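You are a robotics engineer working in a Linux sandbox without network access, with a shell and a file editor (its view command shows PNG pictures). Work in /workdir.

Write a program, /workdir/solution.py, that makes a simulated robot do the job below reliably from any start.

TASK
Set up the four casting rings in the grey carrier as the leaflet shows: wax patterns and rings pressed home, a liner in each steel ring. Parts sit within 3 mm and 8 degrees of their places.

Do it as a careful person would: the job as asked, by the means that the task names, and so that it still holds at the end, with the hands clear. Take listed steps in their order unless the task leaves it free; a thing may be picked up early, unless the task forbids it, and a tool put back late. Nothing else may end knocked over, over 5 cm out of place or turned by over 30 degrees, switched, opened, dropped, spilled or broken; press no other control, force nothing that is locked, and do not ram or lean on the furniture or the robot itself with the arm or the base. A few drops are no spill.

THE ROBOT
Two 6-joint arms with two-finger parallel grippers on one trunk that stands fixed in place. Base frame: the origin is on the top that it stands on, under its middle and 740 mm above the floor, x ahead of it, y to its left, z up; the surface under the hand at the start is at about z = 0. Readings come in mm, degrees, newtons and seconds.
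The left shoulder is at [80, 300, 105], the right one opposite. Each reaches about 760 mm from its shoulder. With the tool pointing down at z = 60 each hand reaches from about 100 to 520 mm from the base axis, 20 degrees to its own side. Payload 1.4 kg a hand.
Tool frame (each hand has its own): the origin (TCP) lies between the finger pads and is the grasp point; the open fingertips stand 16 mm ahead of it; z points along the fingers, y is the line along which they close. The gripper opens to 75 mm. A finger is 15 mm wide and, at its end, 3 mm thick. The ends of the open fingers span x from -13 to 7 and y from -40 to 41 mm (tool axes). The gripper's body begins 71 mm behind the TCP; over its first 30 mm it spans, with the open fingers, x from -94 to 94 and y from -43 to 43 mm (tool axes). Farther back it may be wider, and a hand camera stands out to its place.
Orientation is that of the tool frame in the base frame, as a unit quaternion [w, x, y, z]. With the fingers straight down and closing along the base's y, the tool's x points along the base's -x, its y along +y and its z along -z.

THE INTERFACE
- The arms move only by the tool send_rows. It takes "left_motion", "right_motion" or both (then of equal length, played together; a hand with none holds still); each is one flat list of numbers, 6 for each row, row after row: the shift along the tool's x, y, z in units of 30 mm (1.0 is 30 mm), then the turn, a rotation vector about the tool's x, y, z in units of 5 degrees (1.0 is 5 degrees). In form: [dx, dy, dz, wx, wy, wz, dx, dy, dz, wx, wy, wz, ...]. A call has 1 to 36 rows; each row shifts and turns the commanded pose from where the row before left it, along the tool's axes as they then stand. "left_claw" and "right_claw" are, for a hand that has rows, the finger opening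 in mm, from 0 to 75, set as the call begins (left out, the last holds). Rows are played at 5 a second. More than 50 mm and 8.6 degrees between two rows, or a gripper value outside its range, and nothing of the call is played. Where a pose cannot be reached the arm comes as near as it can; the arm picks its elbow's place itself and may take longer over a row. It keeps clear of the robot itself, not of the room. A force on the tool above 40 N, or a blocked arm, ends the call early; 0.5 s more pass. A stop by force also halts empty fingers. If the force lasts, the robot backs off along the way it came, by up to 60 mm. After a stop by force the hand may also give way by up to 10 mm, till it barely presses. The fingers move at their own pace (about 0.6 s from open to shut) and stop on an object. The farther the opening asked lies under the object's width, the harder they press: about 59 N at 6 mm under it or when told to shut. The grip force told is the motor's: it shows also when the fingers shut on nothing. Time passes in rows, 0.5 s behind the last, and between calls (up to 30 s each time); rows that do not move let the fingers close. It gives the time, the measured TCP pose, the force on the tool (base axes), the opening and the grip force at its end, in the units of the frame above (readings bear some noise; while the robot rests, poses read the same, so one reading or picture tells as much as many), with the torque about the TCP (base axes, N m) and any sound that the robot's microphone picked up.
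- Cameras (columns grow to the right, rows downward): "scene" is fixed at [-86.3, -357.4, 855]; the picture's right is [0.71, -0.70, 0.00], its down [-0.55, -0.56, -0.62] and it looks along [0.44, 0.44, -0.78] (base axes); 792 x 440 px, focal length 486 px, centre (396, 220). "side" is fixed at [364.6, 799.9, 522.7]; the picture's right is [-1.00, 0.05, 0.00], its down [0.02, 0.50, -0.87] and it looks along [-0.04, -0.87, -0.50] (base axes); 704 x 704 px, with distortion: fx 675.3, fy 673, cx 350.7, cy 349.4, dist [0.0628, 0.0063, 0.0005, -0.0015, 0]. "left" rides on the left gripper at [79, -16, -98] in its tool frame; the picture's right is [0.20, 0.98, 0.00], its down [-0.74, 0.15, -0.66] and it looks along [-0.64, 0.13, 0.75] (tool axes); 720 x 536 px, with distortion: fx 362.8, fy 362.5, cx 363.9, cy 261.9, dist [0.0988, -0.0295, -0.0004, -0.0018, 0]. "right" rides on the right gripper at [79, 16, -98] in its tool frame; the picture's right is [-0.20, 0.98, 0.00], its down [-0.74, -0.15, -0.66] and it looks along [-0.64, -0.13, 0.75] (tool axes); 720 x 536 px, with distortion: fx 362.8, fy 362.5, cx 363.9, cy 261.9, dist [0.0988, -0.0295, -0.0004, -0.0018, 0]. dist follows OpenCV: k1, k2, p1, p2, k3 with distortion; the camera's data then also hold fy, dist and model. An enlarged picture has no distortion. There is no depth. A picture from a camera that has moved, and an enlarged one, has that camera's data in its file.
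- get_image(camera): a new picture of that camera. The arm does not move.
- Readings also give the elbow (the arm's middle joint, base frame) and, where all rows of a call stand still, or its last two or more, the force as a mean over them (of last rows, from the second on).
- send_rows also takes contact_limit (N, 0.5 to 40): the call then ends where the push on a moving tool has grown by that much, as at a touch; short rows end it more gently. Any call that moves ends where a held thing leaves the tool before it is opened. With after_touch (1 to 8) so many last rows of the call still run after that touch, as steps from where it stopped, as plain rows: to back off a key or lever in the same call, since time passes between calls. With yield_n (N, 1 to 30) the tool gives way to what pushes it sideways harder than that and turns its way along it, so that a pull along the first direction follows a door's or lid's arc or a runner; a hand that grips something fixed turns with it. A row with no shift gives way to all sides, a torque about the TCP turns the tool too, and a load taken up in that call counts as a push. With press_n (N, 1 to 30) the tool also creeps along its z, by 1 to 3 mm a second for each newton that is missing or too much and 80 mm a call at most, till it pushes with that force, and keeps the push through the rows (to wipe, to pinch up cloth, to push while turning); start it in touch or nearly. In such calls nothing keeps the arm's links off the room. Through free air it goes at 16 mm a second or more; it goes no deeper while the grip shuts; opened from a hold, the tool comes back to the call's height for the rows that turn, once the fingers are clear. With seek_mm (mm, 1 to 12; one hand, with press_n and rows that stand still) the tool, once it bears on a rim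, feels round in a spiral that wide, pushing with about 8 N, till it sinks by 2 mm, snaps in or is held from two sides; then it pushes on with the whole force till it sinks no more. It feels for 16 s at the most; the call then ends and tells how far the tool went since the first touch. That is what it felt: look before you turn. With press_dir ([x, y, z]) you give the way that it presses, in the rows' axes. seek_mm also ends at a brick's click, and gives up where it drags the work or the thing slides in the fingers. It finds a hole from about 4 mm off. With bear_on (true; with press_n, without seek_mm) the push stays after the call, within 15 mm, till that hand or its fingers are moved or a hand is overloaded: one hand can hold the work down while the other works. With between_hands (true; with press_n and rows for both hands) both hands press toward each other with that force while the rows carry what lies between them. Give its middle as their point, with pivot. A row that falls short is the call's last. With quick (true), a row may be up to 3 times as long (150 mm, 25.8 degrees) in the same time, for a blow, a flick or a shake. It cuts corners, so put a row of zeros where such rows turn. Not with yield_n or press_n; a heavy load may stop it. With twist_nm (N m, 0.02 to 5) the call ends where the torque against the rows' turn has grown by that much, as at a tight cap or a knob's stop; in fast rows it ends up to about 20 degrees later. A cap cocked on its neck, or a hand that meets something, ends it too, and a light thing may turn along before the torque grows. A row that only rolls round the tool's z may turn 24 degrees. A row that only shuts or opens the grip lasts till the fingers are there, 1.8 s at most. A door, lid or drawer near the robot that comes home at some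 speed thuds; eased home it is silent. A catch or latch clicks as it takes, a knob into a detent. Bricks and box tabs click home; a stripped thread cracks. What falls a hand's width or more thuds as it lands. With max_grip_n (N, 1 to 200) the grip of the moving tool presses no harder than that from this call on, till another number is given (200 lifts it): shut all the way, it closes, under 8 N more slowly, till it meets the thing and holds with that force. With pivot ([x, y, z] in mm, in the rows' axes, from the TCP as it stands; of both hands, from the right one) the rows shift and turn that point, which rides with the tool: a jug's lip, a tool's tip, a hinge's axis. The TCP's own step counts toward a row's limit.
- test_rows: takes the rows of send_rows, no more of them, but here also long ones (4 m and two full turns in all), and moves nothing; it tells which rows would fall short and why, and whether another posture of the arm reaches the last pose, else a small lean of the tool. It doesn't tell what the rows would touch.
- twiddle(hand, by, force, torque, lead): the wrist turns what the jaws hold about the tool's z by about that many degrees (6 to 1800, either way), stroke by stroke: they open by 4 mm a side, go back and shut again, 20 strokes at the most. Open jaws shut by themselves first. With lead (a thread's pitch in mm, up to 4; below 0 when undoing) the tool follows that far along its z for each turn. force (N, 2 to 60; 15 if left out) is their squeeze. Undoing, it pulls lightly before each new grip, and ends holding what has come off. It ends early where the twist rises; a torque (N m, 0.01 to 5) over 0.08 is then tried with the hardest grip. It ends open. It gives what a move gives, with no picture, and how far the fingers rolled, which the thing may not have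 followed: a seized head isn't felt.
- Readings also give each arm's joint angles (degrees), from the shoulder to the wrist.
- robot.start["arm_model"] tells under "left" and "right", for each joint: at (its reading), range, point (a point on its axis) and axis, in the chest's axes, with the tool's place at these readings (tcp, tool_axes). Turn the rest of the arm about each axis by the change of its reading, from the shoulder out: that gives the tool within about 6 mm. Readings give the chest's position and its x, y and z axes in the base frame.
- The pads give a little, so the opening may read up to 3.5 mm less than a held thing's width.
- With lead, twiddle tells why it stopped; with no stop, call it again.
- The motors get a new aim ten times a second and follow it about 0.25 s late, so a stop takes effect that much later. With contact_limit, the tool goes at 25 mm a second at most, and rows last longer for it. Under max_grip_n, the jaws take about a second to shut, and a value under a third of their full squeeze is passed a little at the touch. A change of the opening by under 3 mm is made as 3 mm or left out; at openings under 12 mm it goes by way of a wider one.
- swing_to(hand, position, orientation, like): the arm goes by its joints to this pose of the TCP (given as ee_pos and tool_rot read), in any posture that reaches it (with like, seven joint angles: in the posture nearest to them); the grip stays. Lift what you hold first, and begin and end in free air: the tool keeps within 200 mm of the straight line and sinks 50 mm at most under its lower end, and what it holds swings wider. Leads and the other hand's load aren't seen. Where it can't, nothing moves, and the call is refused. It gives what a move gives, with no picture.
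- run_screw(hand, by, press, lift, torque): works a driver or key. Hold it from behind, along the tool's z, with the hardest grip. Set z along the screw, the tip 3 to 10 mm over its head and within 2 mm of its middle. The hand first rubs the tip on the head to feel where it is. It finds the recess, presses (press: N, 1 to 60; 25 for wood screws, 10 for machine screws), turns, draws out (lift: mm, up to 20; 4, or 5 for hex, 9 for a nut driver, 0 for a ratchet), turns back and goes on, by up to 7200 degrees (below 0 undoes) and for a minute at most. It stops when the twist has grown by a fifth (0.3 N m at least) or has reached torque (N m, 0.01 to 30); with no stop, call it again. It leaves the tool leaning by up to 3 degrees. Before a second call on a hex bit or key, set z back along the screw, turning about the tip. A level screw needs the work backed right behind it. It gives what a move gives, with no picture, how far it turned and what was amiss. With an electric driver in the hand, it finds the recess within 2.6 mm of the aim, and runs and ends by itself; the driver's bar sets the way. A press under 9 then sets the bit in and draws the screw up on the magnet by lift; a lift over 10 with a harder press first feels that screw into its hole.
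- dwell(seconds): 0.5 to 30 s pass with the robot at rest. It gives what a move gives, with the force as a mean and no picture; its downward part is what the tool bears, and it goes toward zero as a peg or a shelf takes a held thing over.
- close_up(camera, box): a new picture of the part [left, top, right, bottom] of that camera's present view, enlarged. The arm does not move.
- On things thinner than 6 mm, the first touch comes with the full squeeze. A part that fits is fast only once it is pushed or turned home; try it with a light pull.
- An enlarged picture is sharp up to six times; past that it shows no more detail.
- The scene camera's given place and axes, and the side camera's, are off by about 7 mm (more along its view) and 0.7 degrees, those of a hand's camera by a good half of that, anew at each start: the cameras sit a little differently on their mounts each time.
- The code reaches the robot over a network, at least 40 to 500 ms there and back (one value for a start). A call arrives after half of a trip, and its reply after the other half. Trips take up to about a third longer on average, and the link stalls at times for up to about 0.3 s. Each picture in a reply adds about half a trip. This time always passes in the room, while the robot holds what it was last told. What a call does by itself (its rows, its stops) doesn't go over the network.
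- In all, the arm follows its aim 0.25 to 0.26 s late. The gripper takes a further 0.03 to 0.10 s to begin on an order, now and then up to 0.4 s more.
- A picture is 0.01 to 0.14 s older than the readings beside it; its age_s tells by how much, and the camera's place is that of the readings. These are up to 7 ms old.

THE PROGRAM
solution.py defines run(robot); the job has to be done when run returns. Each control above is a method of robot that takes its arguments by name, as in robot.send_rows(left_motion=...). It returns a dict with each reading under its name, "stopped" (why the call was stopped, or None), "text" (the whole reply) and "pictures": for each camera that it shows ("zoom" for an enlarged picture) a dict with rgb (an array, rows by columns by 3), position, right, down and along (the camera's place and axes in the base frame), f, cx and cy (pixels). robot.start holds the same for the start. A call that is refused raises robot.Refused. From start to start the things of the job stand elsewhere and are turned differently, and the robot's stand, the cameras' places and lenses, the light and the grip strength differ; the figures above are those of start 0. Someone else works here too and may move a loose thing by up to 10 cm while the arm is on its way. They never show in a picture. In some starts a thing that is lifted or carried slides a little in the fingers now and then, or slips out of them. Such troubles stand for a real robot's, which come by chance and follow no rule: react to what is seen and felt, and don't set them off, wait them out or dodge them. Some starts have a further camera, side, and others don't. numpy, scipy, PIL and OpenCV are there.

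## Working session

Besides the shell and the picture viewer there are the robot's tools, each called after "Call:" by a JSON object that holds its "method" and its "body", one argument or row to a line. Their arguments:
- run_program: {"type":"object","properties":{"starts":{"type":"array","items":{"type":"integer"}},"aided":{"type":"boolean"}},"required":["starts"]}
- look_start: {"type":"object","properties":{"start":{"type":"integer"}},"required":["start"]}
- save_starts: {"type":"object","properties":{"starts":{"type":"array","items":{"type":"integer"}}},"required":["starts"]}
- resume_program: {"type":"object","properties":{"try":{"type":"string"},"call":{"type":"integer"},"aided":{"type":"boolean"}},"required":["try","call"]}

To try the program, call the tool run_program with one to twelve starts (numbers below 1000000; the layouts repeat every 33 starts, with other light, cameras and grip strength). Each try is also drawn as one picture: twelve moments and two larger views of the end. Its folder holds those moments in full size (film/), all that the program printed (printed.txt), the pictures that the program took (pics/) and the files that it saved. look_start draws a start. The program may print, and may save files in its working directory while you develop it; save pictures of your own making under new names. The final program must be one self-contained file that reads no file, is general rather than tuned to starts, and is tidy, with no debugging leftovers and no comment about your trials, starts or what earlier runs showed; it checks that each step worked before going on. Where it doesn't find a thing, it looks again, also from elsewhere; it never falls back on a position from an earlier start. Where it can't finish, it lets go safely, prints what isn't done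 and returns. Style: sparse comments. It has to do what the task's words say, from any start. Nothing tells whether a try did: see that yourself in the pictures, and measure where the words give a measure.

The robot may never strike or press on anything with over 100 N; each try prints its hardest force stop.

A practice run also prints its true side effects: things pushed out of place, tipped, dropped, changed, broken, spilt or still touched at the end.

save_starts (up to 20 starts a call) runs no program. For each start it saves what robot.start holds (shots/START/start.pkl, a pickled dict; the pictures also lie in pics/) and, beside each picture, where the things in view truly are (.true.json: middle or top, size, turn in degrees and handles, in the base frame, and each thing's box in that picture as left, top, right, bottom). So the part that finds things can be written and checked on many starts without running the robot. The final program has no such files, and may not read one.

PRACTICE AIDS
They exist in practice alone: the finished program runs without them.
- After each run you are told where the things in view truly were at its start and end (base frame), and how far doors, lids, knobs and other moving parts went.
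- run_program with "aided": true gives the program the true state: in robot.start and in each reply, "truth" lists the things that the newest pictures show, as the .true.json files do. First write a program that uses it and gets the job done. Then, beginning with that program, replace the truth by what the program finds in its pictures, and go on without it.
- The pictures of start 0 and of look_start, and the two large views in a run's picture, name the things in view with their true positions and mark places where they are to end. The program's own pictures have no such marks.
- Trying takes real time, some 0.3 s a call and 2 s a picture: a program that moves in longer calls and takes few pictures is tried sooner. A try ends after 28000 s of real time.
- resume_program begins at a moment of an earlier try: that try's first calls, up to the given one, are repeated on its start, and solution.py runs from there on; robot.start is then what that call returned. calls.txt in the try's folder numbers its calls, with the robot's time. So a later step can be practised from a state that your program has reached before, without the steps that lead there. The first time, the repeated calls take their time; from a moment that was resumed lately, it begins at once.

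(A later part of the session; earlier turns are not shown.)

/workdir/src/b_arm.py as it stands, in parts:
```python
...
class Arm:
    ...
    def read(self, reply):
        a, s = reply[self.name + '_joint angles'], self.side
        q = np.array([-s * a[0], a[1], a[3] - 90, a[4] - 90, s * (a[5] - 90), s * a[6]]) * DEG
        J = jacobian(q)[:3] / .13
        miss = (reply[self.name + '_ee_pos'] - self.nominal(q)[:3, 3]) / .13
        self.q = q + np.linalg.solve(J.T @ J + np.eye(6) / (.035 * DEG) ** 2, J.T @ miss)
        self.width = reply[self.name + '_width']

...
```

Call:
{"method": "run_program", "body": {
  "starts": [2013,2017,2022,2028,2035,2044]
}}

```text
start 2013: the program ran to its end; ended at 2528 s after 1214 calls; force stops 0; side effects: none; picture: runs/043_start2013/film.png
truly, at the start (base frame, mm): ring carrier middle [255.0, 19.0, 7.0], turned -95.0 degrees; red sprue base middle [139.0, 183.0, 11.0], turned 15.0 degrees; green sprue base middle [348.0, 161.0, 11.0], turned -32.0 degrees; yellow sprue base middle [270.0, 302.0, 11.0], turned 79.0 degrees; blue sprue base middle [249.0, 145.0, 11.0], turned -90.0 degrees; large ring liner middle [410.0, -181.0, 25.0], turned -113.0 degrees; red wax pattern middle [361.0, 310.0, 4.0], turned -158.0 degrees; small steel ring middle [183.0, -115.0, 17.0], turned -75.0 degrees; green wax pattern middle [554.0, 286.0, 4.0], turned 41.0 degrees; green silicone ring middle [385.0, -84.0, 20.0], turned 52.0 degrees; yellow silicone ring middle [207.0, -226.0, 27.0], turned -127.0 degrees; blue wax pattern middle [440.0, 285.0, 7.0], turned 82.0 degrees; large steel ring middle [403.0, -268.0, 27.0], turned -160.0 degrees; green post middle [442.0, -338.0, 53.0], turned -90.0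 degrees; red post middle [442.0, -390.0, 53.0], turned -90.0 degrees; white mounting plate middle [349.0, -350.0, 15.0], turned -90.0 degrees
truly, at the end (base frame, mm): ring carrier middle [255.0, 19.0, 7.0], turned -95.0 degrees; red sprue base middle [222.0, 59.0, 19.0], turned 16.0 degrees; small ring liner middle [222.0, 59.0, 39.0], turned -47.0 degrees; green sprue base middle [216.0, -15.0, 19.0], turned -11.0 degrees; yellow sprue base middle [292.0, 52.0, 19.0], turned 69.0 degrees; blue sprue base middle [286.0, -20.0, 19.0], turned 19.0 degrees; large ring liner middle [285.0, -20.0, 39.0], turned -40.0 degrees; red wax pattern middle [222.0, 59.0, 38.0], turned 79.0 degrees; small steel ring middle [222.0, 59.0, 41.0], turned 167.0 degrees; green wax pattern middle [215.0, -15.0, 38.0], turned -136.0 degrees; green silicone ring middle [216.0, -15.0, 41.0], turned -73.0 degrees; yellow silicone ring middle [292.0, 52.0, 41.0], turned -39.0 degrees; blue wax pattern middle [286.0, -20.0, 38.0], turned -31.0 degrees; large steel ring middle [286.0, -20.0, 41.0], turned -77.0 degrees; black mounting plate middle [249.0, -450.0, 6.0], turned -90.0 degrees; yellow lower model middle [253.0, -350.0, 12.0], turned -90.0 degrees

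start 2017: the program ran to its end; ended at 2388 s after 1276 calls; force stops 0; side effects: none; picture: runs/043_start2017/film.png
truly, at the start (base frame, mm): ring carrier middle [289.0, 123.0, 7.0], turned 14.0 degrees; red sprue base middle [499.0, 412.0, 11.0], turned -146.0 degrees; small ring liner middle [148.0, 1.0, 25.0], turned 90.0 degrees; green sprue base middle [355.0, 366.0, 11.0], turned -59.0 degrees; yellow sprue base middle [138.0, 202.0, 11.0], turned -110.0 degrees; blue sprue base middle [258.0, 319.0, 11.0], turned 85.0 degrees; large ring liner middle [327.0, -59.0, 25.0], turned -101.0 degrees; red wax pattern middle [174.0, 372.0, 4.0], turned 163.0 degrees; small steel ring middle [254.0, -87.0, 17.0], turned -166.0 degrees; green wax pattern middle [416.0, 399.0, 4.0], turned 98.0 degrees; green silicone ring middle [117.0, -117.0, 20.0], turned -106.0 degrees; yellow wax pattern middle [189.0, 271.0, 6.0], turned -4.0 degrees; yellow silicone ring middle [250.0, -169.0, 27.0], turned -15.0 degrees; blue wax pattern middle [344.0, 255.0, 7.0], turned 152.0 degrees; large steel ring middle [332.0, -162.0, 27.0], turned 134.0 degrees; incisal pin middle [439.0, -337.0, 49.0], turned -90.0 degrees
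truly, at the end (base frame, mm): ring carrier middle [289.0, 123.0, 7.0], turned 14.0 degrees; red sprue base middle [262.0, 78.0, 19.0], turned 95.0 degrees; small ring liner middle [262.0, 78.0, 39.0], turned -74.0 degrees; green sprue base middle [334.0, 97.0, 19.0], turned -14.0 degrees; yellow sprue base middle [244.0, 147.0, 19.0], turned 108.0 degrees; blue sprue base middle [316.0, 165.0, 19.0], turned -157.0 degrees; large ring liner middle [316.0, 165.0, 39.0], turned -3.0 degrees; red wax pattern middle [262.0, 78.0, 38.0], turned 169.0 degrees; small steel ring middle [262.0, 78.0, 41.0], turned 178.0 degrees; green wax pattern middle [333.0, 96.0, 38.0], turned -143.0 degrees; green silicone ring middle [334.0, 97.0, 41.0], turned -85.0 degrees; yellow wax pattern middle [242.0, 147.0, 38.0], turned -152.0 degrees; yellow silicone ring middle [244.0, 147.0, 41.0], turned -89.0 degrees; blue wax pattern middle [316.0, 165.0, 38.0], turned -51.0 degrees; large steel ring middle [316.0, 165.0, 41.0], turned -68.0 degrees; articulator frame middle [307.0, -475.0, 11.0], turned -90.0 degrees

start 2022: the program ran to its end; ended at 2032 s after 1326 calls; force stops 0; side effects: none; picture: runs/043_start2022/film.png
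truly, at the start (base frame, mm): ring carrier middle [217.0, 33.0, 7.0], turned 152.0 degrees; red sprue base middle [499.0, 376.0, 11.0], turned 78.0 degrees; small ring liner middle [437.0, 83.0, 25.0], turned -72.0 degrees; green sprue base middle [339.0, 379.0, 11.0], turned -111.0 degrees; yellow sprue base middle [243.0, 306.0, 11.0], turned 101.0 degrees; blue sprue base middle [188.0, 207.0, 11.0], turned 3.0 degrees; large ring liner middle [144.0, -178.0, 25.0], turned -109.0 degrees; red wax pattern middle [408.0, 35.0, 4.0], turned -33.0 degrees; small steel ring middle [279.0, -141.0, 17.0], turned 130.0 degrees; green wax pattern middle [446.0, 173.0, 4.0], turned 20.0 degrees; green silicone ring middle [390.0, -56.0, 20.0], turned -27.0 degrees; yellow wax pattern middle [353.0, 292.0, 6.0], turned 158.0 degrees; yellow silicone ring middle [530.0, -170.0, 27.0], turned 37.0 degrees; blue wax pattern middle [282.0, 281.0, 7.0], turned 97.0 degrees; large steel ring middle [320.0, 190.0, 27.0], turned 80.0 degrees; red post middle [442.0, -290.0, 53.0], turned -90.0 degrees
truly, at the end (base frame, mm): ring carrier middle [217.0, 33.0, 7.0], turned 152.0 degrees; red sprue base middle [267.0, 48.0, 19.0], turned -41.0 degrees; small ring liner middle [267.0, 48.0, 39.0], turned -101.0 degrees; green sprue base middle [201.0, 82.0, 19.0], turned -156.0 degrees; yellow sprue base middle [234.0, -15.0, 19.0], turned -100.0 degrees; blue sprue base middle [169.0, 21.0, 19.0], turned -10.0 degrees; large ring liner middle [169.0, 22.0, 39.0], turned -48.0 degrees; red wax pattern middle [267.0, 48.0, 38.0], turned -56.0 degrees; small steel ring middle [267.0, 48.0, 41.0], turned -66.0 degrees; green wax pattern middle [202.0, 82.0, 38.0], turned 6.0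 degrees; green silicone ring middle [201.0, 82.0, 41.0], turned -177.0 degrees; yellow wax pattern middle [232.0, -16.0, 38.0], turned -120.0 degrees; yellow silicone ring middle [234.0, -15.0, 41.0], turned 86.0 degrees; blue wax pattern middle [169.0, 21.0, 38.0], turned -11.0 degrees; large steel ring middle [169.0, 21.0, 41.0], turned -99.0 degrees; black mounting plate middle [249.0, -350.0, 6.0], turned -90.0 degrees

start 2028: the program ran to its end; ended at 2053 s after 1145 calls; force stops 0; side effects: none; picture: runs/043_start2028/film.png
truly, at the start (base frame, mm): ring carrier middle [243.0, 4.0, 7.0], turned 76.0 degrees; red sprue base middle [260.0, 136.0, 11.0], turned -8.0 degrees; small ring liner middle [230.0, -234.0, 25.0], turned -13.0 degrees; green sprue base middle [296.0, 294.0, 11.0], turned 2.0 degrees; yellow sprue base middle [147.0, 202.0, 11.0], turned 51.0 degrees; blue sprue base middle [90.0, 51.0, 11.0], turned 97.0 degrees; large ring liner middle [526.0, -257.0, 25.0], turned 120.0 degrees; red wax pattern middle [353.0, 319.0, 4.0], turned -123.0 degrees; small steel ring middle [241.0, -146.0, 17.0], turned -98.0 degrees; green wax pattern middle [450.0, 309.0, 4.0], turned 121.0 degrees; green silicone ring middle [426.0, -105.0, 20.0], turned 106.0 degrees; yellow wax pattern middle [559.0, 293.0, 6.0], turned 42.0 degrees; yellow silicone ring middle [354.0, -200.0, 27.0], turned 24.0 degrees; blue wax pattern middle [355.0, 215.0, 7.0], turned -21.0 degrees; large steel ring middle [422.0, -18.0, 27.0], turned 80.0 degrees; green post middle [442.0, -338.0, 53.0], turned -90.0 degrees
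truly, at the end (base frame, mm): ring carrier middle [243.0, 4.0, 7.0], turned 76.0 degrees; red sprue base middle [270.0, -41.0, 19.0], turned -129.0 degrees; small ring liner middle [270.0, -41.0, 39.0], turned -64.0 degrees; green sprue base middle [287.0, 32.0, 19.0], turned -57.0 degrees; yellow sprue base middle [201.0, -23.0, 19.0], turned 72.0 degrees; blue sprue base middle [218.0, 49.0, 19.0], turned -90.0 degrees; large ring liner middle [219.0, 48.0, 39.0], turned -161.0 degrees; red wax pattern middle [270.0, -41.0, 38.0], turned 134.0 degrees; small steel ring middle [270.0, -41.0, 41.0], turned -73.0 degrees; green wax pattern middle [287.0, 32.0, 38.0], turned 38.0 degrees; green silicone ring middle [287.0, 32.0, 41.0], turned 55.0 degrees; yellow wax pattern middle [200.0, -23.0, 38.0], turned -130.0 degrees; yellow silicone ring middle [201.0, -23.0, 41.0], turned 67.0 degrees; blue wax pattern middle [218.0, 49.0, 38.0], turned -37.0 degrees; large steel ring middle [218.0, 49.0, 41.0], turned -173.0 degrees; black mounting plate middle [249.0, -450.0, 6.0], turned -90.0 degrees

start 2035: the program ran to its end; ended at 2396 s after 1378 calls; force stops 0; side effects: none; picture: runs/043_start2035/film.png
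truly, at the start (base frame, mm): ring carrier middle [289.0, 340.0, 7.0], turned -97.0 degrees; red sprue base middle [105.0, 481.0, 11.0], turned 25.0 degrees; small ring liner middle [211.0, 49.0, 25.0], turned 38.0 degrees; green sprue base middle [229.0, 575.0, 11.0], turned 158.0 degrees; yellow sprue base middle [359.0, 469.0, 11.0], turned 174.0 degrees; blue sprue base middle [257.0, 495.0, 11.0], turned -177.0 degrees; large ring liner middle [98.0, 101.0, 25.0], turned -16.0 degrees; red wax pattern middle [409.0, 365.0, 4.0], turned 135.0 degrees; small steel ring middle [367.0, 70.0, 17.0], turned -90.0 degrees; green wax pattern middle [413.0, 565.0, 4.0], turned 128.0 degrees; green silicone ring middle [315.0, 198.0, 20.0], turned -33.0 degrees; yellow wax pattern middle [322.0, 578.0, 6.0], turned 3.0 degrees; yellow silicone ring middle [529.0, 75.0, 27.0], turned -67.0 degrees; blue wax pattern middle [334.0, 582.0, 7.0], turned 126.0 degrees; large steel ring middle [410.0, 206.0, 27.0], turned -16.0 degrees; articulator frame middle [307.0, -275.0, 11.0], turned -90.0 degrees
truly, at the end (base frame, mm): ring carrier middle [288.0, 339.0, 7.0], turned -96.0 degrees; red sprue base middle [256.0, 379.0, 19.0], turned 66.0 degrees; small ring liner middle [256.0, 379.0, 39.0], turned 66.0 degrees; green sprue base middle [248.0, 306.0, 19.0], turned -107.0 degrees; yellow sprue base middle [325.0, 371.0, 19.0], turned -161.0 degrees; blue sprue base middle [317.0, 298.0, 19.0], turned -9.0 degrees; large ring liner middle [317.0, 297.0, 39.0], turned -22.0 degrees; red wax pattern middle [256.0, 379.0, 38.0], turned -114.0 degrees; small steel ring middle [256.0, 379.0, 41.0], turned -137.0 degrees; green wax pattern middle [249.0, 307.0, 38.0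], turned 39.0 degrees; green silicone ring middle [248.0, 306.0, 41.0], turned -139.0 degrees; yellow wax pattern middle [323.0, 370.0, 38.0], turned -121.0 degrees; yellow silicone ring middle [325.0, 371.0, 41.0], turned -23.0 degrees; blue wax pattern middle [317.0, 298.0, 38.0], turned 41.0 degrees; large steel ring middle [317.0, 298.0, 41.0], turned 33.0 degrees; purple bite record middle [250.0, -510.0, 4.0], turned -90.0 degrees

start 2044: the program ran to its end; ended at 2086 s after 1186 calls; force stops 0; side effects: none; picture: runs/043_start2044/film.png
truly, at the start (base frame, mm): ring carrier middle [248.0, 28.0, 7.0], turned -91.0 degrees; red sprue base middle [252.0, 227.0, 11.0], turned 16.0 degrees; small ring liner middle [241.0, -217.0, 25.0], turned 171.0 degrees; green sprue base middle [94.0, 125.0, 11.0], turned 135.0 degrees; yellow sprue base middle [437.0, 25.0, 11.0], turned 154.0 degrees; blue sprue base middle [336.0, 253.0, 11.0], turned -9.0 degrees; large ring liner middle [492.0, -230.0, 25.0], turned 139.0 degrees; red wax pattern middle [389.0, 248.0, 4.0], turned 51.0 degrees; small steel ring middle [150.0, -222.0, 17.0], turned 171.0 degrees; green wax pattern middle [489.0, 290.0, 4.0], turned -126.0 degrees; green silicone ring middle [341.0, 166.0, 20.0], turned 151.0 degrees; yellow wax pattern middle [161.0, 225.0, 6.0], turned 96.0 degrees; yellow silicone ring middle [305.0, -142.0, 27.0], turned -10.0 degrees; blue wax pattern middle [460.0, 256.0, 7.0], turned 78.0 degrees; large steel ring middle [435.0, -64.0, 27.0], turned -25.0 degrees; green post middle [442.0, -338.0, 53.0], turned -90.0 degrees
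truly, at the end (base frame, mm): ring carrier middle [248.0, 28.0, 7.0], turned -91.0 degrees; red sprue base middle [213.0, 67.0, 19.0], turned 172.0 degrees; small ring liner middle [213.0, 67.0, 39.0], turned 173.0 degrees; green sprue base middle [211.0, -7.0, 19.0], turned 113.0 degrees; yellow sprue base middle [282.0, 64.0, 19.0], turned 174.0 degrees; blue sprue base middle [280.0, -10.0, 19.0], turned 138.0 degrees; large ring liner middle [280.0, -10.0, 39.0], turned -160.0 degrees; red wax pattern middle [213.0, 67.0, 38.0], turned 89.0 degrees; small steel ring middle [213.0, 67.0, 41.0], turned 71.0 degrees; green wax pattern middle [212.0, -7.0, 38.0], turned -51.0 degrees; green silicone ring middle [211.0, -7.0, 41.0], turned 84.0 degrees; yellow wax pattern middle [281.0, 63.0, 38.0], turned -109.0 degrees; yellow silicone ring middle [282.0, 64.0, 41.0], turned 51.0 degrees; blue wax pattern middle [280.0, -10.0, 38.0], turned -5.0 degrees; large steel ring middle [280.0, -10.0, 41.0], turned 119.0 degrees; black mounting plate middle [249.0, -450.0, 6.0], turned -90.0 degrees
```

```bash
cd /workdir; cmp final.py solution.py && echo same; for d in runs/043*; do echo "== $d printed: [$(cat $d/printed.txt)] pics $(ls $d/pics | grep -c png)"; done; ls runs/043_start2013; sed -n '1,3p;400,404p' runs/043_start2013/calls.txt | cut -c1-260; grep -ciE "snap|thud|left the tool|stopped" runs/043*/calls.txt; df -h /workdir | tail -1
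```

```text
same
== runs/043_start2013 printed: [] pics 267
== runs/043_start2017 printed: [] pics 267
== runs/043_start2022 printed: [] pics 300
== runs/043_start2028 printed: [] pics 262
== runs/043_start2035 printed: [] pics 323
== runs/043_start2044 printed: [] pics 256
calls.txt
film
film.png
pics
printed.txt
solution.py
1 1.3 s swing_to
2 2.8 s swing_to
3 3.3 s test_rows
400 833.4 s send_rows
401 835.0 s send_rows
402 836.7 s send_rows
403 838.3 s send_rows
404 839.9 s send_rows
runs/043_start2013/calls.txt:0
runs/043_start2017/calls.txt:0
runs/043_start2022/calls.txt:0
runs/043_start2028/calls.txt:0
runs/043_start2035/calls.txt:0
runs/043_start2044/calls.txt:0
/dev/vda        252G   29G   53G  35% /
```

View /workdir/runs/043_start2013/film.png

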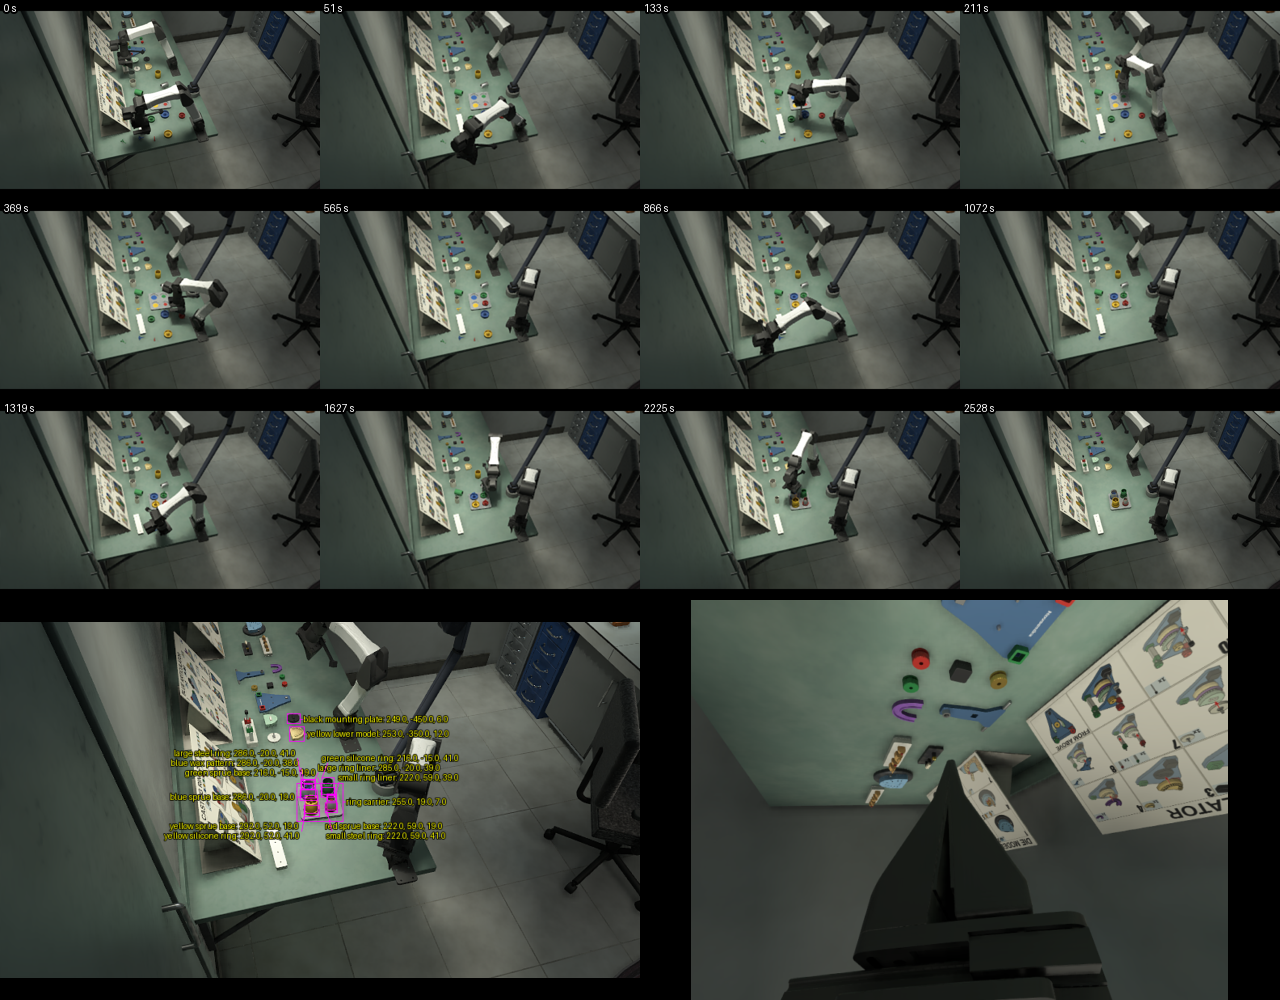

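```bash
cd /workdir; cat > sheet.py <<'E'
import sys,glob,cv2,numpy as np
d=glob.glob('/workdir/runs/%s*'%sys.argv[1])[0]
F=sorted(glob.glob(d+'/pics/*_zoom.png'),key=lambda f:int(f.split('/')[-1].split('_')[0]))
C=[int(l.split()[0]) for l in open(d+'/calls.txt') if 'close_up' in l]
w=int(sys.argv[2]);idx=list(eval(sys.argv[3],dict(C=C,n=len(F),at=lambda c:int(np.searchsorted(C,c)))))
ims=[]
for k in idx:
    if not -len(F)<=k<len(F): continue
    im=cv2.resize(cv2.imread(F[k]),(w,w*3//4));im=(255*(im/255)**.75).astype(np.uint8)
    cv2.putText(im,'%d c%d'%(k,C[k]),(3,14),0,.45,(255,255,255),1);ims.append(im)
c=1400//w;ims+=[0*ims[0]]*(-len(ims)%c)
cv2.imwrite('/workdir/m1.png',np.vstack([np.hstack(ims[i:i+c]) for i in range(0,len(ims),c)]))
E
python3 sheet.py 043_start2013 175 "range(n-104,n,2)"; for d in runs/043*; do echo $d $(grep swing_to $d/calls.txt | tail -n +3 | cut -d' ' -f1); done
```

```text
runs/043_start2013
runs/043_start2017
runs/043_start2022 269 270 388 389
runs/043_start2028
runs/043_start2035 519 520
runs/043_start2044
```

View /workdir/m1.png

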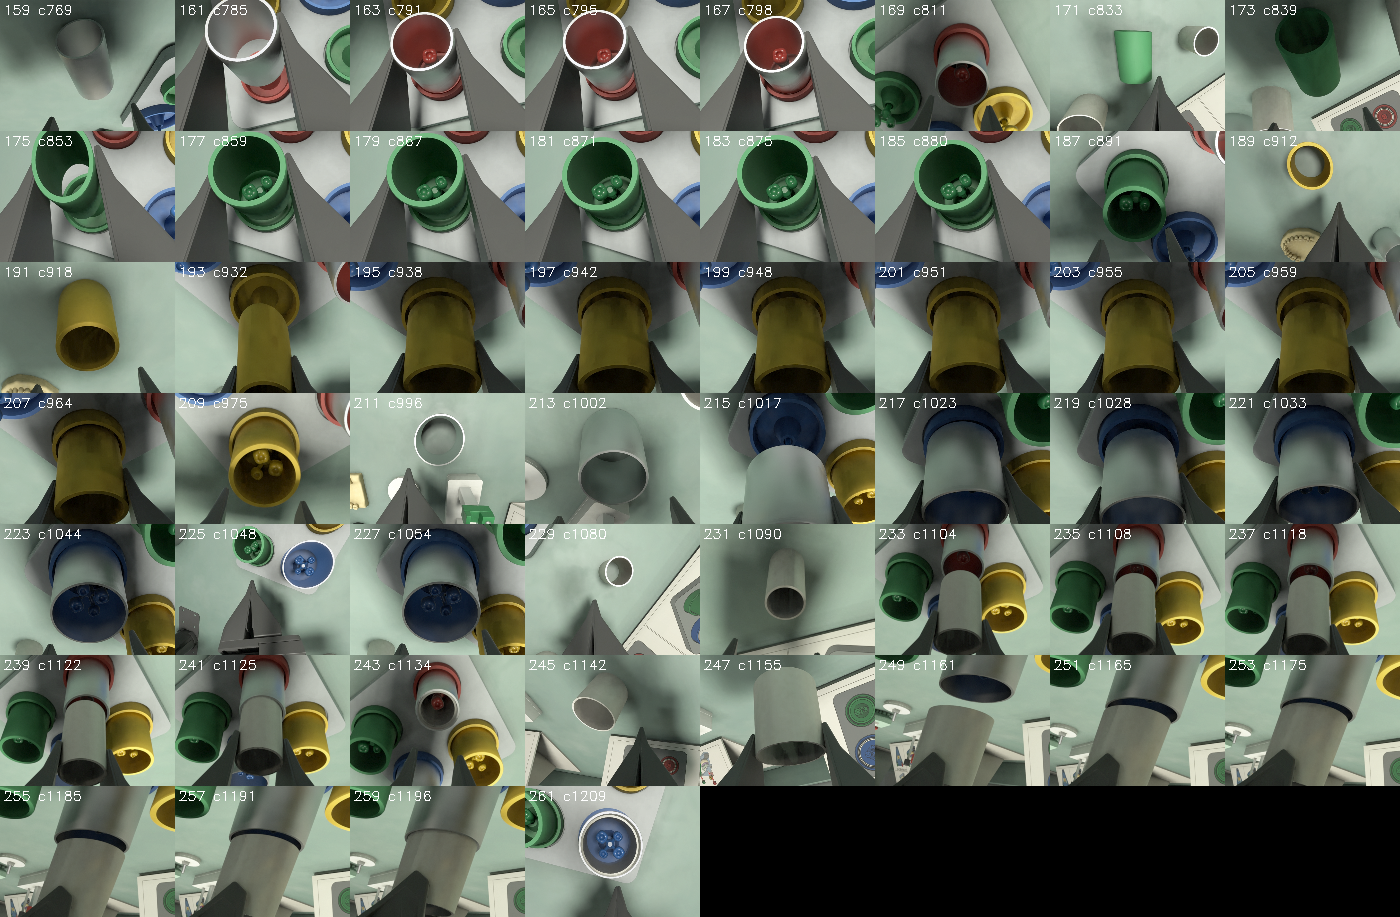

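```bash
cd /workdir; python3 sheet.py 043_start2022 200 "list(range(at(269)-3,at(269)+4))+list(range(at(388)-3,at(388)+4))"; cp m1.png m2.png; python3 sheet.py 043_start2035 200 "range(at(519)-3,at(519)+4)"; python3 -c "
import cv2,numpy as np
cv2.imwrite('m1.png',np.vstack([cv2.imread('m2.png'),cv2.imread('m1.png')]))"; sed -n '260,272p;380,390p' runs/043_start2022/calls.txt | tr '\n' ';'; echo; sed -n '510,521p' runs/043_start2035/calls.txt | tr '\n' ';'
```

```text
260 404.6 s send_rows;261 406.8 s send_rows;262 407.9 s send_rows;263 408.0 s test_rows;264 409.7 s send_rows;265 409.8 s close_up;266 410.3 s test_rows;267 417.9 s send_rows;268 418.8 s send_rows;269 419.6 s swing_to;270 420.3 s swing_to;271 420.4 s test_rows;272 427.5 s send_rows;380 661.1 s send_rows;381 662.2 s send_rows;382 663.4 s send_rows;383 665.7 s send_rows;384 666.9 s send_rows;385 667.0 s test_rows;386 669.2 s send_rows;387 670.5 s send_rows;388 671.3 s swing_to;389 672.1 s swing_to;390 672.1 s test_rows;
510 858.4 s send_rows;511 859.7 s send_rows;512 861.0 s send_rows;513 862.4 s send_rows;514 863.8 s send_rows;515 865.3 s send_rows;516 867.2 s send_rows;517 868.8 s send_rows;518 871.0 s send_rows;519 872.0 s swing_to;520 872.9 s swing_to;521 873.2 s test_rows;
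```

View /workdir/m1.png

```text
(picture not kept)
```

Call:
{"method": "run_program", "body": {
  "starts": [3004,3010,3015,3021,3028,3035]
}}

```text
start 3004: the program ran to its end; ended at 2176 s after 1371 calls; force stops 0; side effects: none; picture: runs/044_start3004/film.png
truly, at the start (base frame, mm): ring carrier middle [207.0, 21.0, 7.0], turned -85.0 degrees; red sprue base middle [268.0, 222.0, 11.0], turned -97.0 degrees; small ring liner middle [205.0, -193.0, 25.0], turned -46.0 degrees; green sprue base middle [499.0, 265.0, 11.0], turned 171.0 degrees; yellow sprue base middle [362.0, 318.0, 11.0], turned -110.0 degrees; blue sprue base middle [132.0, 183.0, 11.0], turned 3.0 degrees; large ring liner middle [372.0, -221.0, 25.0], turned -33.0 degrees; red wax pattern middle [311.0, 172.0, 4.0], turned 35.0 degrees; small steel ring middle [285.0, -269.0, 17.0], turned -116.0 degrees; green wax pattern middle [361.0, -117.0, 4.0], turned 98.0 degrees; green silicone ring middle [103.0, -150.0, 20.0], turned -11.0 degrees; yellow wax pattern middle [215.0, 179.0, 6.0], turned 71.0 degrees; yellow silicone ring middle [371.0, 50.0, 27.0], turned -170.0 degrees; blue wax pattern middle [246.0, 328.0, 7.0], turned -42.0 degrees; large steel ring middle [310.0, -135.0, 27.0], turned 84.0 degrees; green post middle [392.0, -338.0, 53.0], turned -90.0 degrees
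truly, at the end (base frame, mm): ring carrier middle [207.0, 21.0, 7.0], turned -85.0 degrees; red sprue base middle [168.0, 55.0, 19.0], turned -103.0 degrees; small ring liner middle [168.0, 55.0, 39.0], turned 31.0 degrees; green sprue base middle [173.0, -19.0, 19.0], turned 119.0 degrees; yellow sprue base middle [237.0, 62.0, 19.0], turned -67.0 degrees; blue sprue base middle [244.0, -12.0, 19.0], turned -114.0 degrees; large ring liner middle [243.0, -12.0, 39.0], turned 88.0 degrees; red wax pattern middle [168.0, 55.0, 38.0], turned -39.0 degrees; small steel ring middle [168.0, 55.0, 41.0], turned 66.0 degrees; green wax pattern middle [173.0, -19.0, 38.0], turned -153.0 degrees; green silicone ring middle [173.0, -19.0, 41.0], turned -125.0 degrees; yellow wax pattern middle [236.0, 60.0, 38.0], turned -108.0 degrees; yellow silicone ring middle [237.0, 62.0, 41.0], turned -75.0 degrees; blue wax pattern middle [244.0, -12.0, 38.0], turned -25.0 degrees; large steel ring middle [244.0, -12.0, 41.0], turned -48.0 degrees; black mounting plate middle [199.0, -450.0, 6.0], turned -90.0 degrees

start 3010: the program ran to its end; ended at 2502 s after 1240 calls; force stops 0; side effects: none; picture: runs/044_start3010/film.png
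truly, at the start (base frame, mm): ring carrier middle [299.0, 10.0, 7.0], turned -90.0 degrees; red sprue base middle [137.0, 17.0, 11.0], turned -54.0 degrees; small ring liner middle [398.0, -268.0, 25.0], turned -129.0 degrees; green sprue base middle [336.0, 146.0, 11.0], turned -33.0 degrees; yellow sprue base middle [212.0, 247.0, 11.0], turned 63.0 degrees; blue sprue base middle [229.0, -146.0, 11.0], turned 178.0 degrees; large ring liner middle [455.0, -115.0, 25.0], turned 174.0 degrees; red wax pattern middle [199.0, -58.0, 4.0], turned 114.0 degrees; small steel ring middle [367.0, -202.0, 17.0], turned -46.0 degrees; green wax pattern middle [394.0, -26.0, 4.0], turned 128.0 degrees; green silicone ring middle [216.0, -258.0, 20.0], turned -131.0 degrees; yellow wax pattern middle [450.0, 68.0, 6.0], turned 110.0 degrees; yellow silicone ring middle [322.0, -118.0, 27.0], turned 82.0 degrees; blue wax pattern middle [372.0, 314.0, 7.0], turned -83.0 degrees; large steel ring middle [138.0, -67.0, 27.0], turned -115.0 degrees; green post middle [442.0, -338.0, 53.0], turned -90.0 degrees
truly, at the end (base frame, mm): ring carrier middle [299.0, 10.0, 7.0], turned -90.0 degrees; red sprue base middle [262.0, 46.0, 19.0], turned 51.0 degrees; small ring liner middle [262.0, 46.0, 39.0], turned -39.0 degrees; green sprue base middle [262.0, -27.0, 19.0], turned -19.0 degrees; yellow sprue base middle [332.0, 47.0, 19.0], turned 5.0 degrees; blue sprue base middle [333.0, -26.0, 19.0], turned -16.0 degrees; large ring liner middle [333.0, -26.0, 39.0], turned 126.0 degrees; red wax pattern middle [262.0, 46.0, 38.0], turned 120.0 degrees; small steel ring middle [262.0, 46.0, 41.0], turned 179.0 degrees; green wax pattern middle [263.0, -27.0, 38.0], turned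 33.0 degrees; green silicone ring middle [262.0, -27.0, 41.0], turned -153.0 degrees; yellow wax pattern middle [331.0, 48.0, 38.0], turned -172.0 degrees; yellow silicone ring middle [332.0, 47.0, 41.0], turned 98.0 degrees; blue wax pattern middle [333.0, -26.0, 38.0], turned -36.0 degrees; large steel ring middle [333.0, -26.0, 41.0], turned -61.0 degrees; black mounting plate middle [249.0, -450.0, 6.0], turned -90.0 degrees

start 3015: the program ran to its end; ended at 1818 s after 1080 calls; force stops 0; side effects: none; picture: runs/044_start3015/film.png
truly, at the start (base frame, mm): ring carrier middle [348.0, 11.0, 7.0], turned -179.0 degrees; red sprue base middle [243.0, 232.0, 11.0], turned -158.0 degrees; small ring liner middle [289.0, -124.0, 25.0], turned 2.0 degrees; green sprue base middle [290.0, 149.0, 11.0], turned -82.0 degrees; yellow sprue base middle [159.0, 230.0, 11.0], turned 145.0 degrees; blue sprue base middle [216.0, 145.0, 11.0], turned -88.0 degrees; large ring liner middle [221.0, -186.0, 25.0], turned 71.0 degrees; red wax pattern middle [523.0, 272.0, 4.0], turned -155.0 degrees; small steel ring middle [412.0, -195.0, 17.0], turned 28.0 degrees; green wax pattern middle [349.0, -117.0, 4.0], turned -139.0 degrees; green silicone ring middle [200.0, 36.0, 20.0], turned 116.0 degrees; yellow wax pattern middle [439.0, -92.0, 6.0], turned -168.0 degrees; yellow silicone ring middle [296.0, -257.0, 27.0], turned 114.0 degrees; blue wax pattern middle [373.0, 144.0, 7.0], turned -156.0 degrees; large steel ring middle [199.0, -70.0, 27.0], turned -107.0 degrees; green post middle [442.0, -338.0, 53.0], turned -90.0 degrees
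truly, at the end (base frame, mm): ring carrier middle [348.0, 11.0, 7.0], turned -179.0 degrees; red sprue base middle [384.0, 47.0, 19.0], turned 155.0 degrees; small ring liner middle [384.0, 47.0, 39.0], turned -24.0 degrees; green sprue base middle [310.0, 47.0, 19.0], turned 103.0 degrees; yellow sprue base middle [386.0, -23.0, 19.0], turned -10.0 degrees; blue sprue base middle [311.0, -24.0, 19.0], turned 143.0 degrees; large ring liner middle [312.0, -24.0, 39.0], turned 111.0 degrees; red wax pattern middle [384.0, 47.0, 38.0], turned 171.0 degrees; small steel ring middle [384.0, 47.0, 41.0], turned -101.0 degrees; green wax pattern middle [311.0, 47.0, 38.0], turned -27.0 degrees; green silicone ring middle [310.0, 47.0, 41.0], turned 164.0 degrees; yellow wax pattern middle [387.0, -22.0, 38.0], turned 52.0 degrees; yellow silicone ring middle [386.0, -23.0, 41.0], turned 53.0 degrees; blue wax pattern middle [311.0, -24.0, 38.0], turned 52.0 degrees; large steel ring middle [311.0, -24.0, 41.0], turned -26.0 degrees; black mounting plate middle [249.0, -450.0, 6.0], turned -90.0 degrees

start 3021: the program ran to its end; ended at 1984 s after 1157 calls; force stops 0; side effects: none; picture: runs/044_start3021/film.png
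truly, at the start (base frame, mm): ring carrier middle [289.0, 2.0, 7.0], turned 179.0 degrees; red sprue base middle [288.0, 265.0, 11.0], turned -56.0 degrees; small ring liner middle [446.0, -92.0, 25.0], turned 1.0 degrees; green sprue base middle [495.0, 276.0, 11.0], turned -176.0 degrees; yellow sprue base middle [311.0, 133.0, 11.0], turned 41.0 degrees; blue sprue base middle [142.0, 104.0, 11.0], turned 95.0 degrees; large ring liner middle [421.0, -186.0, 25.0], turned -144.0 degrees; red wax pattern middle [327.0, 338.0, 4.0], turned 12.0 degrees; small steel ring middle [142.0, -175.0, 17.0], turned -74.0 degrees; green wax pattern middle [130.0, 229.0, 4.0], turned 78.0 degrees; green silicone ring middle [248.0, -152.0, 20.0], turned -176.0 degrees; yellow wax pattern middle [416.0, 79.0, 6.0], turned -178.0 degrees; yellow silicone ring middle [430.0, -21.0, 27.0], turned -48.0 degrees; blue wax pattern middle [423.0, 343.0, 7.0], turned -39.0 degrees; large steel ring middle [369.0, -270.0, 27.0], turned 157.0 degrees; green post middle [442.0, -338.0, 53.0], turned -90.0 degrees
truly, at the end (base frame, mm): ring carrier middle [290.0, 1.0, 7.0], turned 179.0 degrees; red sprue base middle [328.0, 38.0, 19.0], turned -29.0 degrees; small ring liner middle [328.0, 38.0, 39.0], turned 22.0 degrees; green sprue base middle [253.0, 37.0, 19.0], turned -58.0 degrees; yellow sprue base middle [326.0, -33.0, 19.0], turned 48.0 degrees; blue sprue base middle [253.0, -32.0, 19.0], turned -127.0 degrees; large ring liner middle [252.0, -32.0, 39.0], turned -86.0 degrees; red wax pattern middle [328.0, 38.0, 38.0], turned 141.0 degrees; small steel ring middle [328.0, 38.0, 41.0], turned 100.0 degrees; green wax pattern middle [253.0, 38.0, 38.0], turned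 38.0 degrees; green silicone ring middle [253.0, 37.0, 41.0], turned -99.0 degrees; yellow wax pattern middle [328.0, -32.0, 38.0], turned 37.0 degrees; yellow silicone ring middle [326.0, -33.0, 41.0], turned -9.0 degrees; blue wax pattern middle [253.0, -32.0, 38.0], turned -34.0 degrees; large steel ring middle [253.0, -32.0, 41.0], turned 123.0 degrees; black mounting plate middle [249.0, -450.0, 6.0], turned -90.0 degrees

start 3028: the program ran to its end; ended at 1813 s after 1143 calls; force stops 0; side effects: none; picture: runs/044_start3028/film.png
truly, at the start (base frame, mm): ring carrier middle [256.0, 449.0, 7.0], turned -109.0 degrees; red sprue base middle [385.0, 720.0, 11.0], turned -126.0 degrees; small ring liner middle [169.0, 295.0, 25.0], turned 26.0 degrees; green sprue base middle [151.0, 596.0, 11.0], turned -96.0 degrees; yellow sprue base middle [320.0, 604.0, 11.0], turned -136.0 degrees; blue sprue base middle [285.0, 702.0, 11.0], turned 172.0 degrees; large ring liner middle [477.0, 139.0, 25.0], turned -51.0 degrees; red wax pattern middle [214.0, 607.0, 4.0], turned -126.0 degrees; small steel ring middle [301.0, 215.0, 17.0], turned 106.0 degrees; green wax pattern middle [424.0, 653.0, 4.0], turned 43.0 degrees; green silicone ring middle [304.0, 298.0, 20.0], turned -167.0 degrees; yellow wax pattern middle [138.0, 670.0, 6.0], turned -70.0 degrees; yellow silicone ring middle [442.0, 277.0, 27.0], turned -45.0 degrees; blue wax pattern middle [438.0, 564.0, 18.0], turned -166.0 degrees; large steel ring middle [190.0, 180.0, 27.0], turned -134.0 degrees; upper arm middle [376.0, -390.0, 8.0], turned -90.0 degrees
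truly, at the end (base frame, mm): ring carrier middle [256.0, 449.0, 7.0], turned -109.0 degrees; red sprue base middle [234.0, 495.0, 19.0], turned -154.0 degrees; small ring liner middle [235.0, 495.0, 39.0], turned 146.0 degrees; green sprue base middle [210.0, 426.0, 19.0], turned -115.0 degrees; yellow sprue base middle [299.0, 473.0, 19.0], turned -93.0 degrees; blue sprue base middle [276.0, 403.0, 19.0], turned 147.0 degrees; large ring liner middle [275.0, 403.0, 39.0], turned -33.0 degrees; red wax pattern middle [234.0, 495.0, 38.0], turned -124.0 degrees; small steel ring middle [234.0, 495.0, 41.0], turned 140.0 degrees; green wax pattern middle [210.0, 426.0, 38.0], turned 177.0 degrees; green silicone ring middle [210.0, 426.0, 41.0], turned 167.0 degrees; yellow wax pattern middle [301.0, 472.0, 38.0], turned -10.0 degrees; yellow silicone ring middle [299.0, 473.0, 41.0], turned -170.0 degrees; blue wax pattern middle [276.0, 403.0, 38.0], turned -162.0 degrees; large steel ring middle [276.0, 403.0, 41.0], turned -80.0 degrees; purple bite record middle [250.0, -410.0, 4.0], turned -90.0 degrees

start 3035: the program ran to its end; ended at 2310 s after 1261 calls; force stops 0; side effects: none; picture: runs/044_start3035/film.png
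truly, at the start (base frame, mm): ring carrier middle [274.0, 50.0, 7.0], turned -91.0 degrees; red sprue base middle [352.0, 313.0, 11.0], turned -28.0 degrees; small ring liner middle [385.0, -209.0, 25.0], turned 109.0 degrees; green sprue base middle [334.0, 182.0, 11.0], turned -78.0 degrees; yellow sprue base middle [248.0, 226.0, 11.0], turned -59.0 degrees; blue sprue base middle [138.0, 192.0, 11.0], turned 70.0 degrees; large ring liner middle [250.0, -98.0, 25.0], turned 74.0 degrees; red wax pattern middle [439.0, -22.0, 4.0], turned 27.0 degrees; small steel ring middle [158.0, -166.0, 17.0], turned -36.0 degrees; green wax pattern middle [451.0, 122.0, 4.0], turned 166.0 degrees; green silicone ring middle [448.0, 74.0, 20.0], turned -32.0 degrees; yellow wax pattern middle [380.0, 366.0, 6.0], turned -29.0 degrees; yellow silicone ring middle [477.0, -118.0, 27.0], turned -21.0 degrees; blue wax pattern middle [259.0, 336.0, 7.0], turned 0.0 degrees; large steel ring middle [371.0, -128.0, 27.0], turned -62.0 degrees; green post middle [442.0, -288.0, 53.0], turned -90.0 degrees
truly, at the end (base frame, mm): ring carrier middle [274.0, 50.0, 7.0], turned -91.0 degrees; red sprue base middle [237.0, 87.0, 19.0], turned 163.0 degrees; small ring liner middle [237.0, 87.0, 39.0], turned 180.0 degrees; green sprue base middle [238.0, 13.0, 19.0], turned -72.0 degrees; yellow sprue base middle [308.0, 86.0, 19.0], turned 165.0 degrees; blue sprue base middle [308.0, 12.0, 19.0], turned -59.0 degrees; large ring liner middle [308.0, 13.0, 39.0], turned 160.0 degrees; red wax pattern middle [237.0, 87.0, 38.0], turned 177.0 degrees; green wax pattern middle [238.0, 13.0, 38.0], turned 40.0 degrees; green silicone ring middle [238.0, 13.0, 41.0], turned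 160.0 degrees; yellow wax pattern middle [307.0, 85.0, 38.0], turned -106.0 degrees; yellow silicone ring middle [308.0, 86.0, 41.0], turned -11.0 degrees; blue wax pattern middle [308.0, 12.0, 38.0], turned -4.0 degrees; large steel ring middle [308.0, 12.0, 41.0], turned -4.0 degrees; black mounting plate middle [249.0, -400.0, 6.0], turned -90.0 degrees; articulator frame middle [307.0, -525.0, 11.0], turned -90.0 degrees
```

```bash
cd /workdir; cmp final.py solution.py && echo same; for d in runs/044*; do echo "$d printed:[$(cat $d/printed.txt)] recoveries: $(grep swing_to $d/calls.txt | tail -n +3 | cut -d' ' -f1 | tr '\n' ' ')"; cmp $d/solution.py solution.py; done; python3 sheet.py 044_start3035 200 "range(n-42,n)"
```

```text
same
runs/044_start3004 printed:[] recoveries: 820 821 
runs/044_start3010 printed:[] recoveries: 
runs/044_start3015 printed:[] recoveries: 254 255 295 296 
runs/044_start3021 printed:[] recoveries: 
runs/044_start3028 printed:[] recoveries: 438 439 650 651 
runs/044_start3035 printed:[] recoveries: 
```

View /workdir/m1.png

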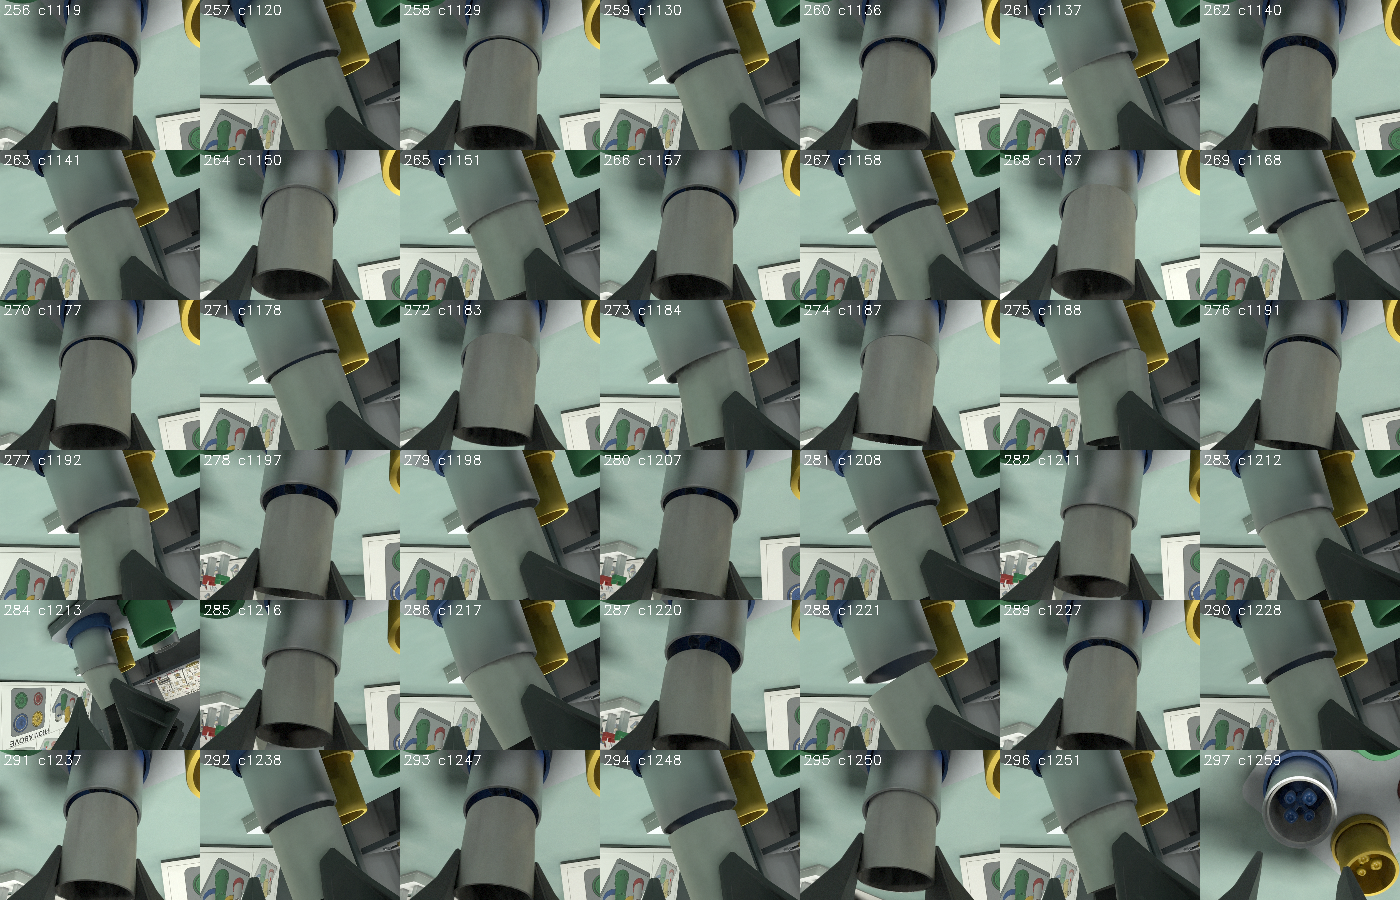

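```bash
cd /workdir; python3 sheet.py 044_start3035 200 "range(n-70,n-42)"; cp m1.png m2.png; python3 - <<'E'
import subprocess,cv2,numpy as np
out=[]
for run,cs in (('044_start3004',[820]),('044_start3015',[254,295]),('044_start3028',[438,650]),('043_start2022',[388]),('043_start2035',[519])):
    for c in cs:
        subprocess.run(['python3','sheet.py',run,'200','range(at(%d)-3,at(%d)+4)'%(c,c)]);out.append(cv2.imread('m1.png'))
        print(run,c,' '.join(l.split()[-1][:5]+':'+l.split()[1] for l in open('runs/%s/calls.txt'%run).read().split('\n')[c-13:c]))
cv2.imwrite('m1.png',np.vstack(out))
E
```

```text
044_start3004 820 send_:1325.7 close:1325.8 test_:1326.3 send_:1327.9 send_:1329.1 send_:1330.4 send_:1331.6 send_:1333.9 send_:1335.2 test_:1335.3 send_:1337.3 send_:1338.8 swing:1339.6
044_start3015 254 send_:408.7 test_:408.8 send_:410.6 close:410.8 test_:411.7 send_:419.6 test_:419.7 send_:422.1 close:422.3 test_:423.3 send_:425.3 send_:427.4 swing:428.2
044_start3015 295 send_:515.6 send_:516.9 send_:518.1 send_:519.4 send_:521.4 send_:522.7 test_:522.8 send_:524.7 close:524.8 test_:525.6 send_:528.6 send_:529.5 swing:530.3
044_start3028 438 send_:647.1 close:647.2 test_:647.6 send_:649.4 send_:650.6 send_:651.8 send_:653.0 send_:655.0 send_:656.2 test_:656.3 send_:658.4 send_:660.0 swing:660.8
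044_start3028 650 send_:1027.9 send_:1030.1 send_:1031.3 test_:1031.5 send_:1033.3 test_:1033.5 send_:1039.4 test_:1040.3 send_:1048.1 test_:1048.2 send_:1053.8 send_:1054.7 swing:1055.5
043_start2022 388 test_:653.8 send_:659.0 close:659.0 test_:659.3 send_:661.1 send_:662.2 send_:663.4 send_:665.7 send_:666.9 test_:667.0 send_:669.2 send_:670.5 swing:671.3
043_start2035 519 send_:854.3 send_:855.6 send_:857.0 send_:858.4 send_:859.7 send_:861.0 send_:862.4 send_:863.8 send_:865.3 send_:867.2 send_:868.8 send_:871.0 swing:872.0
```

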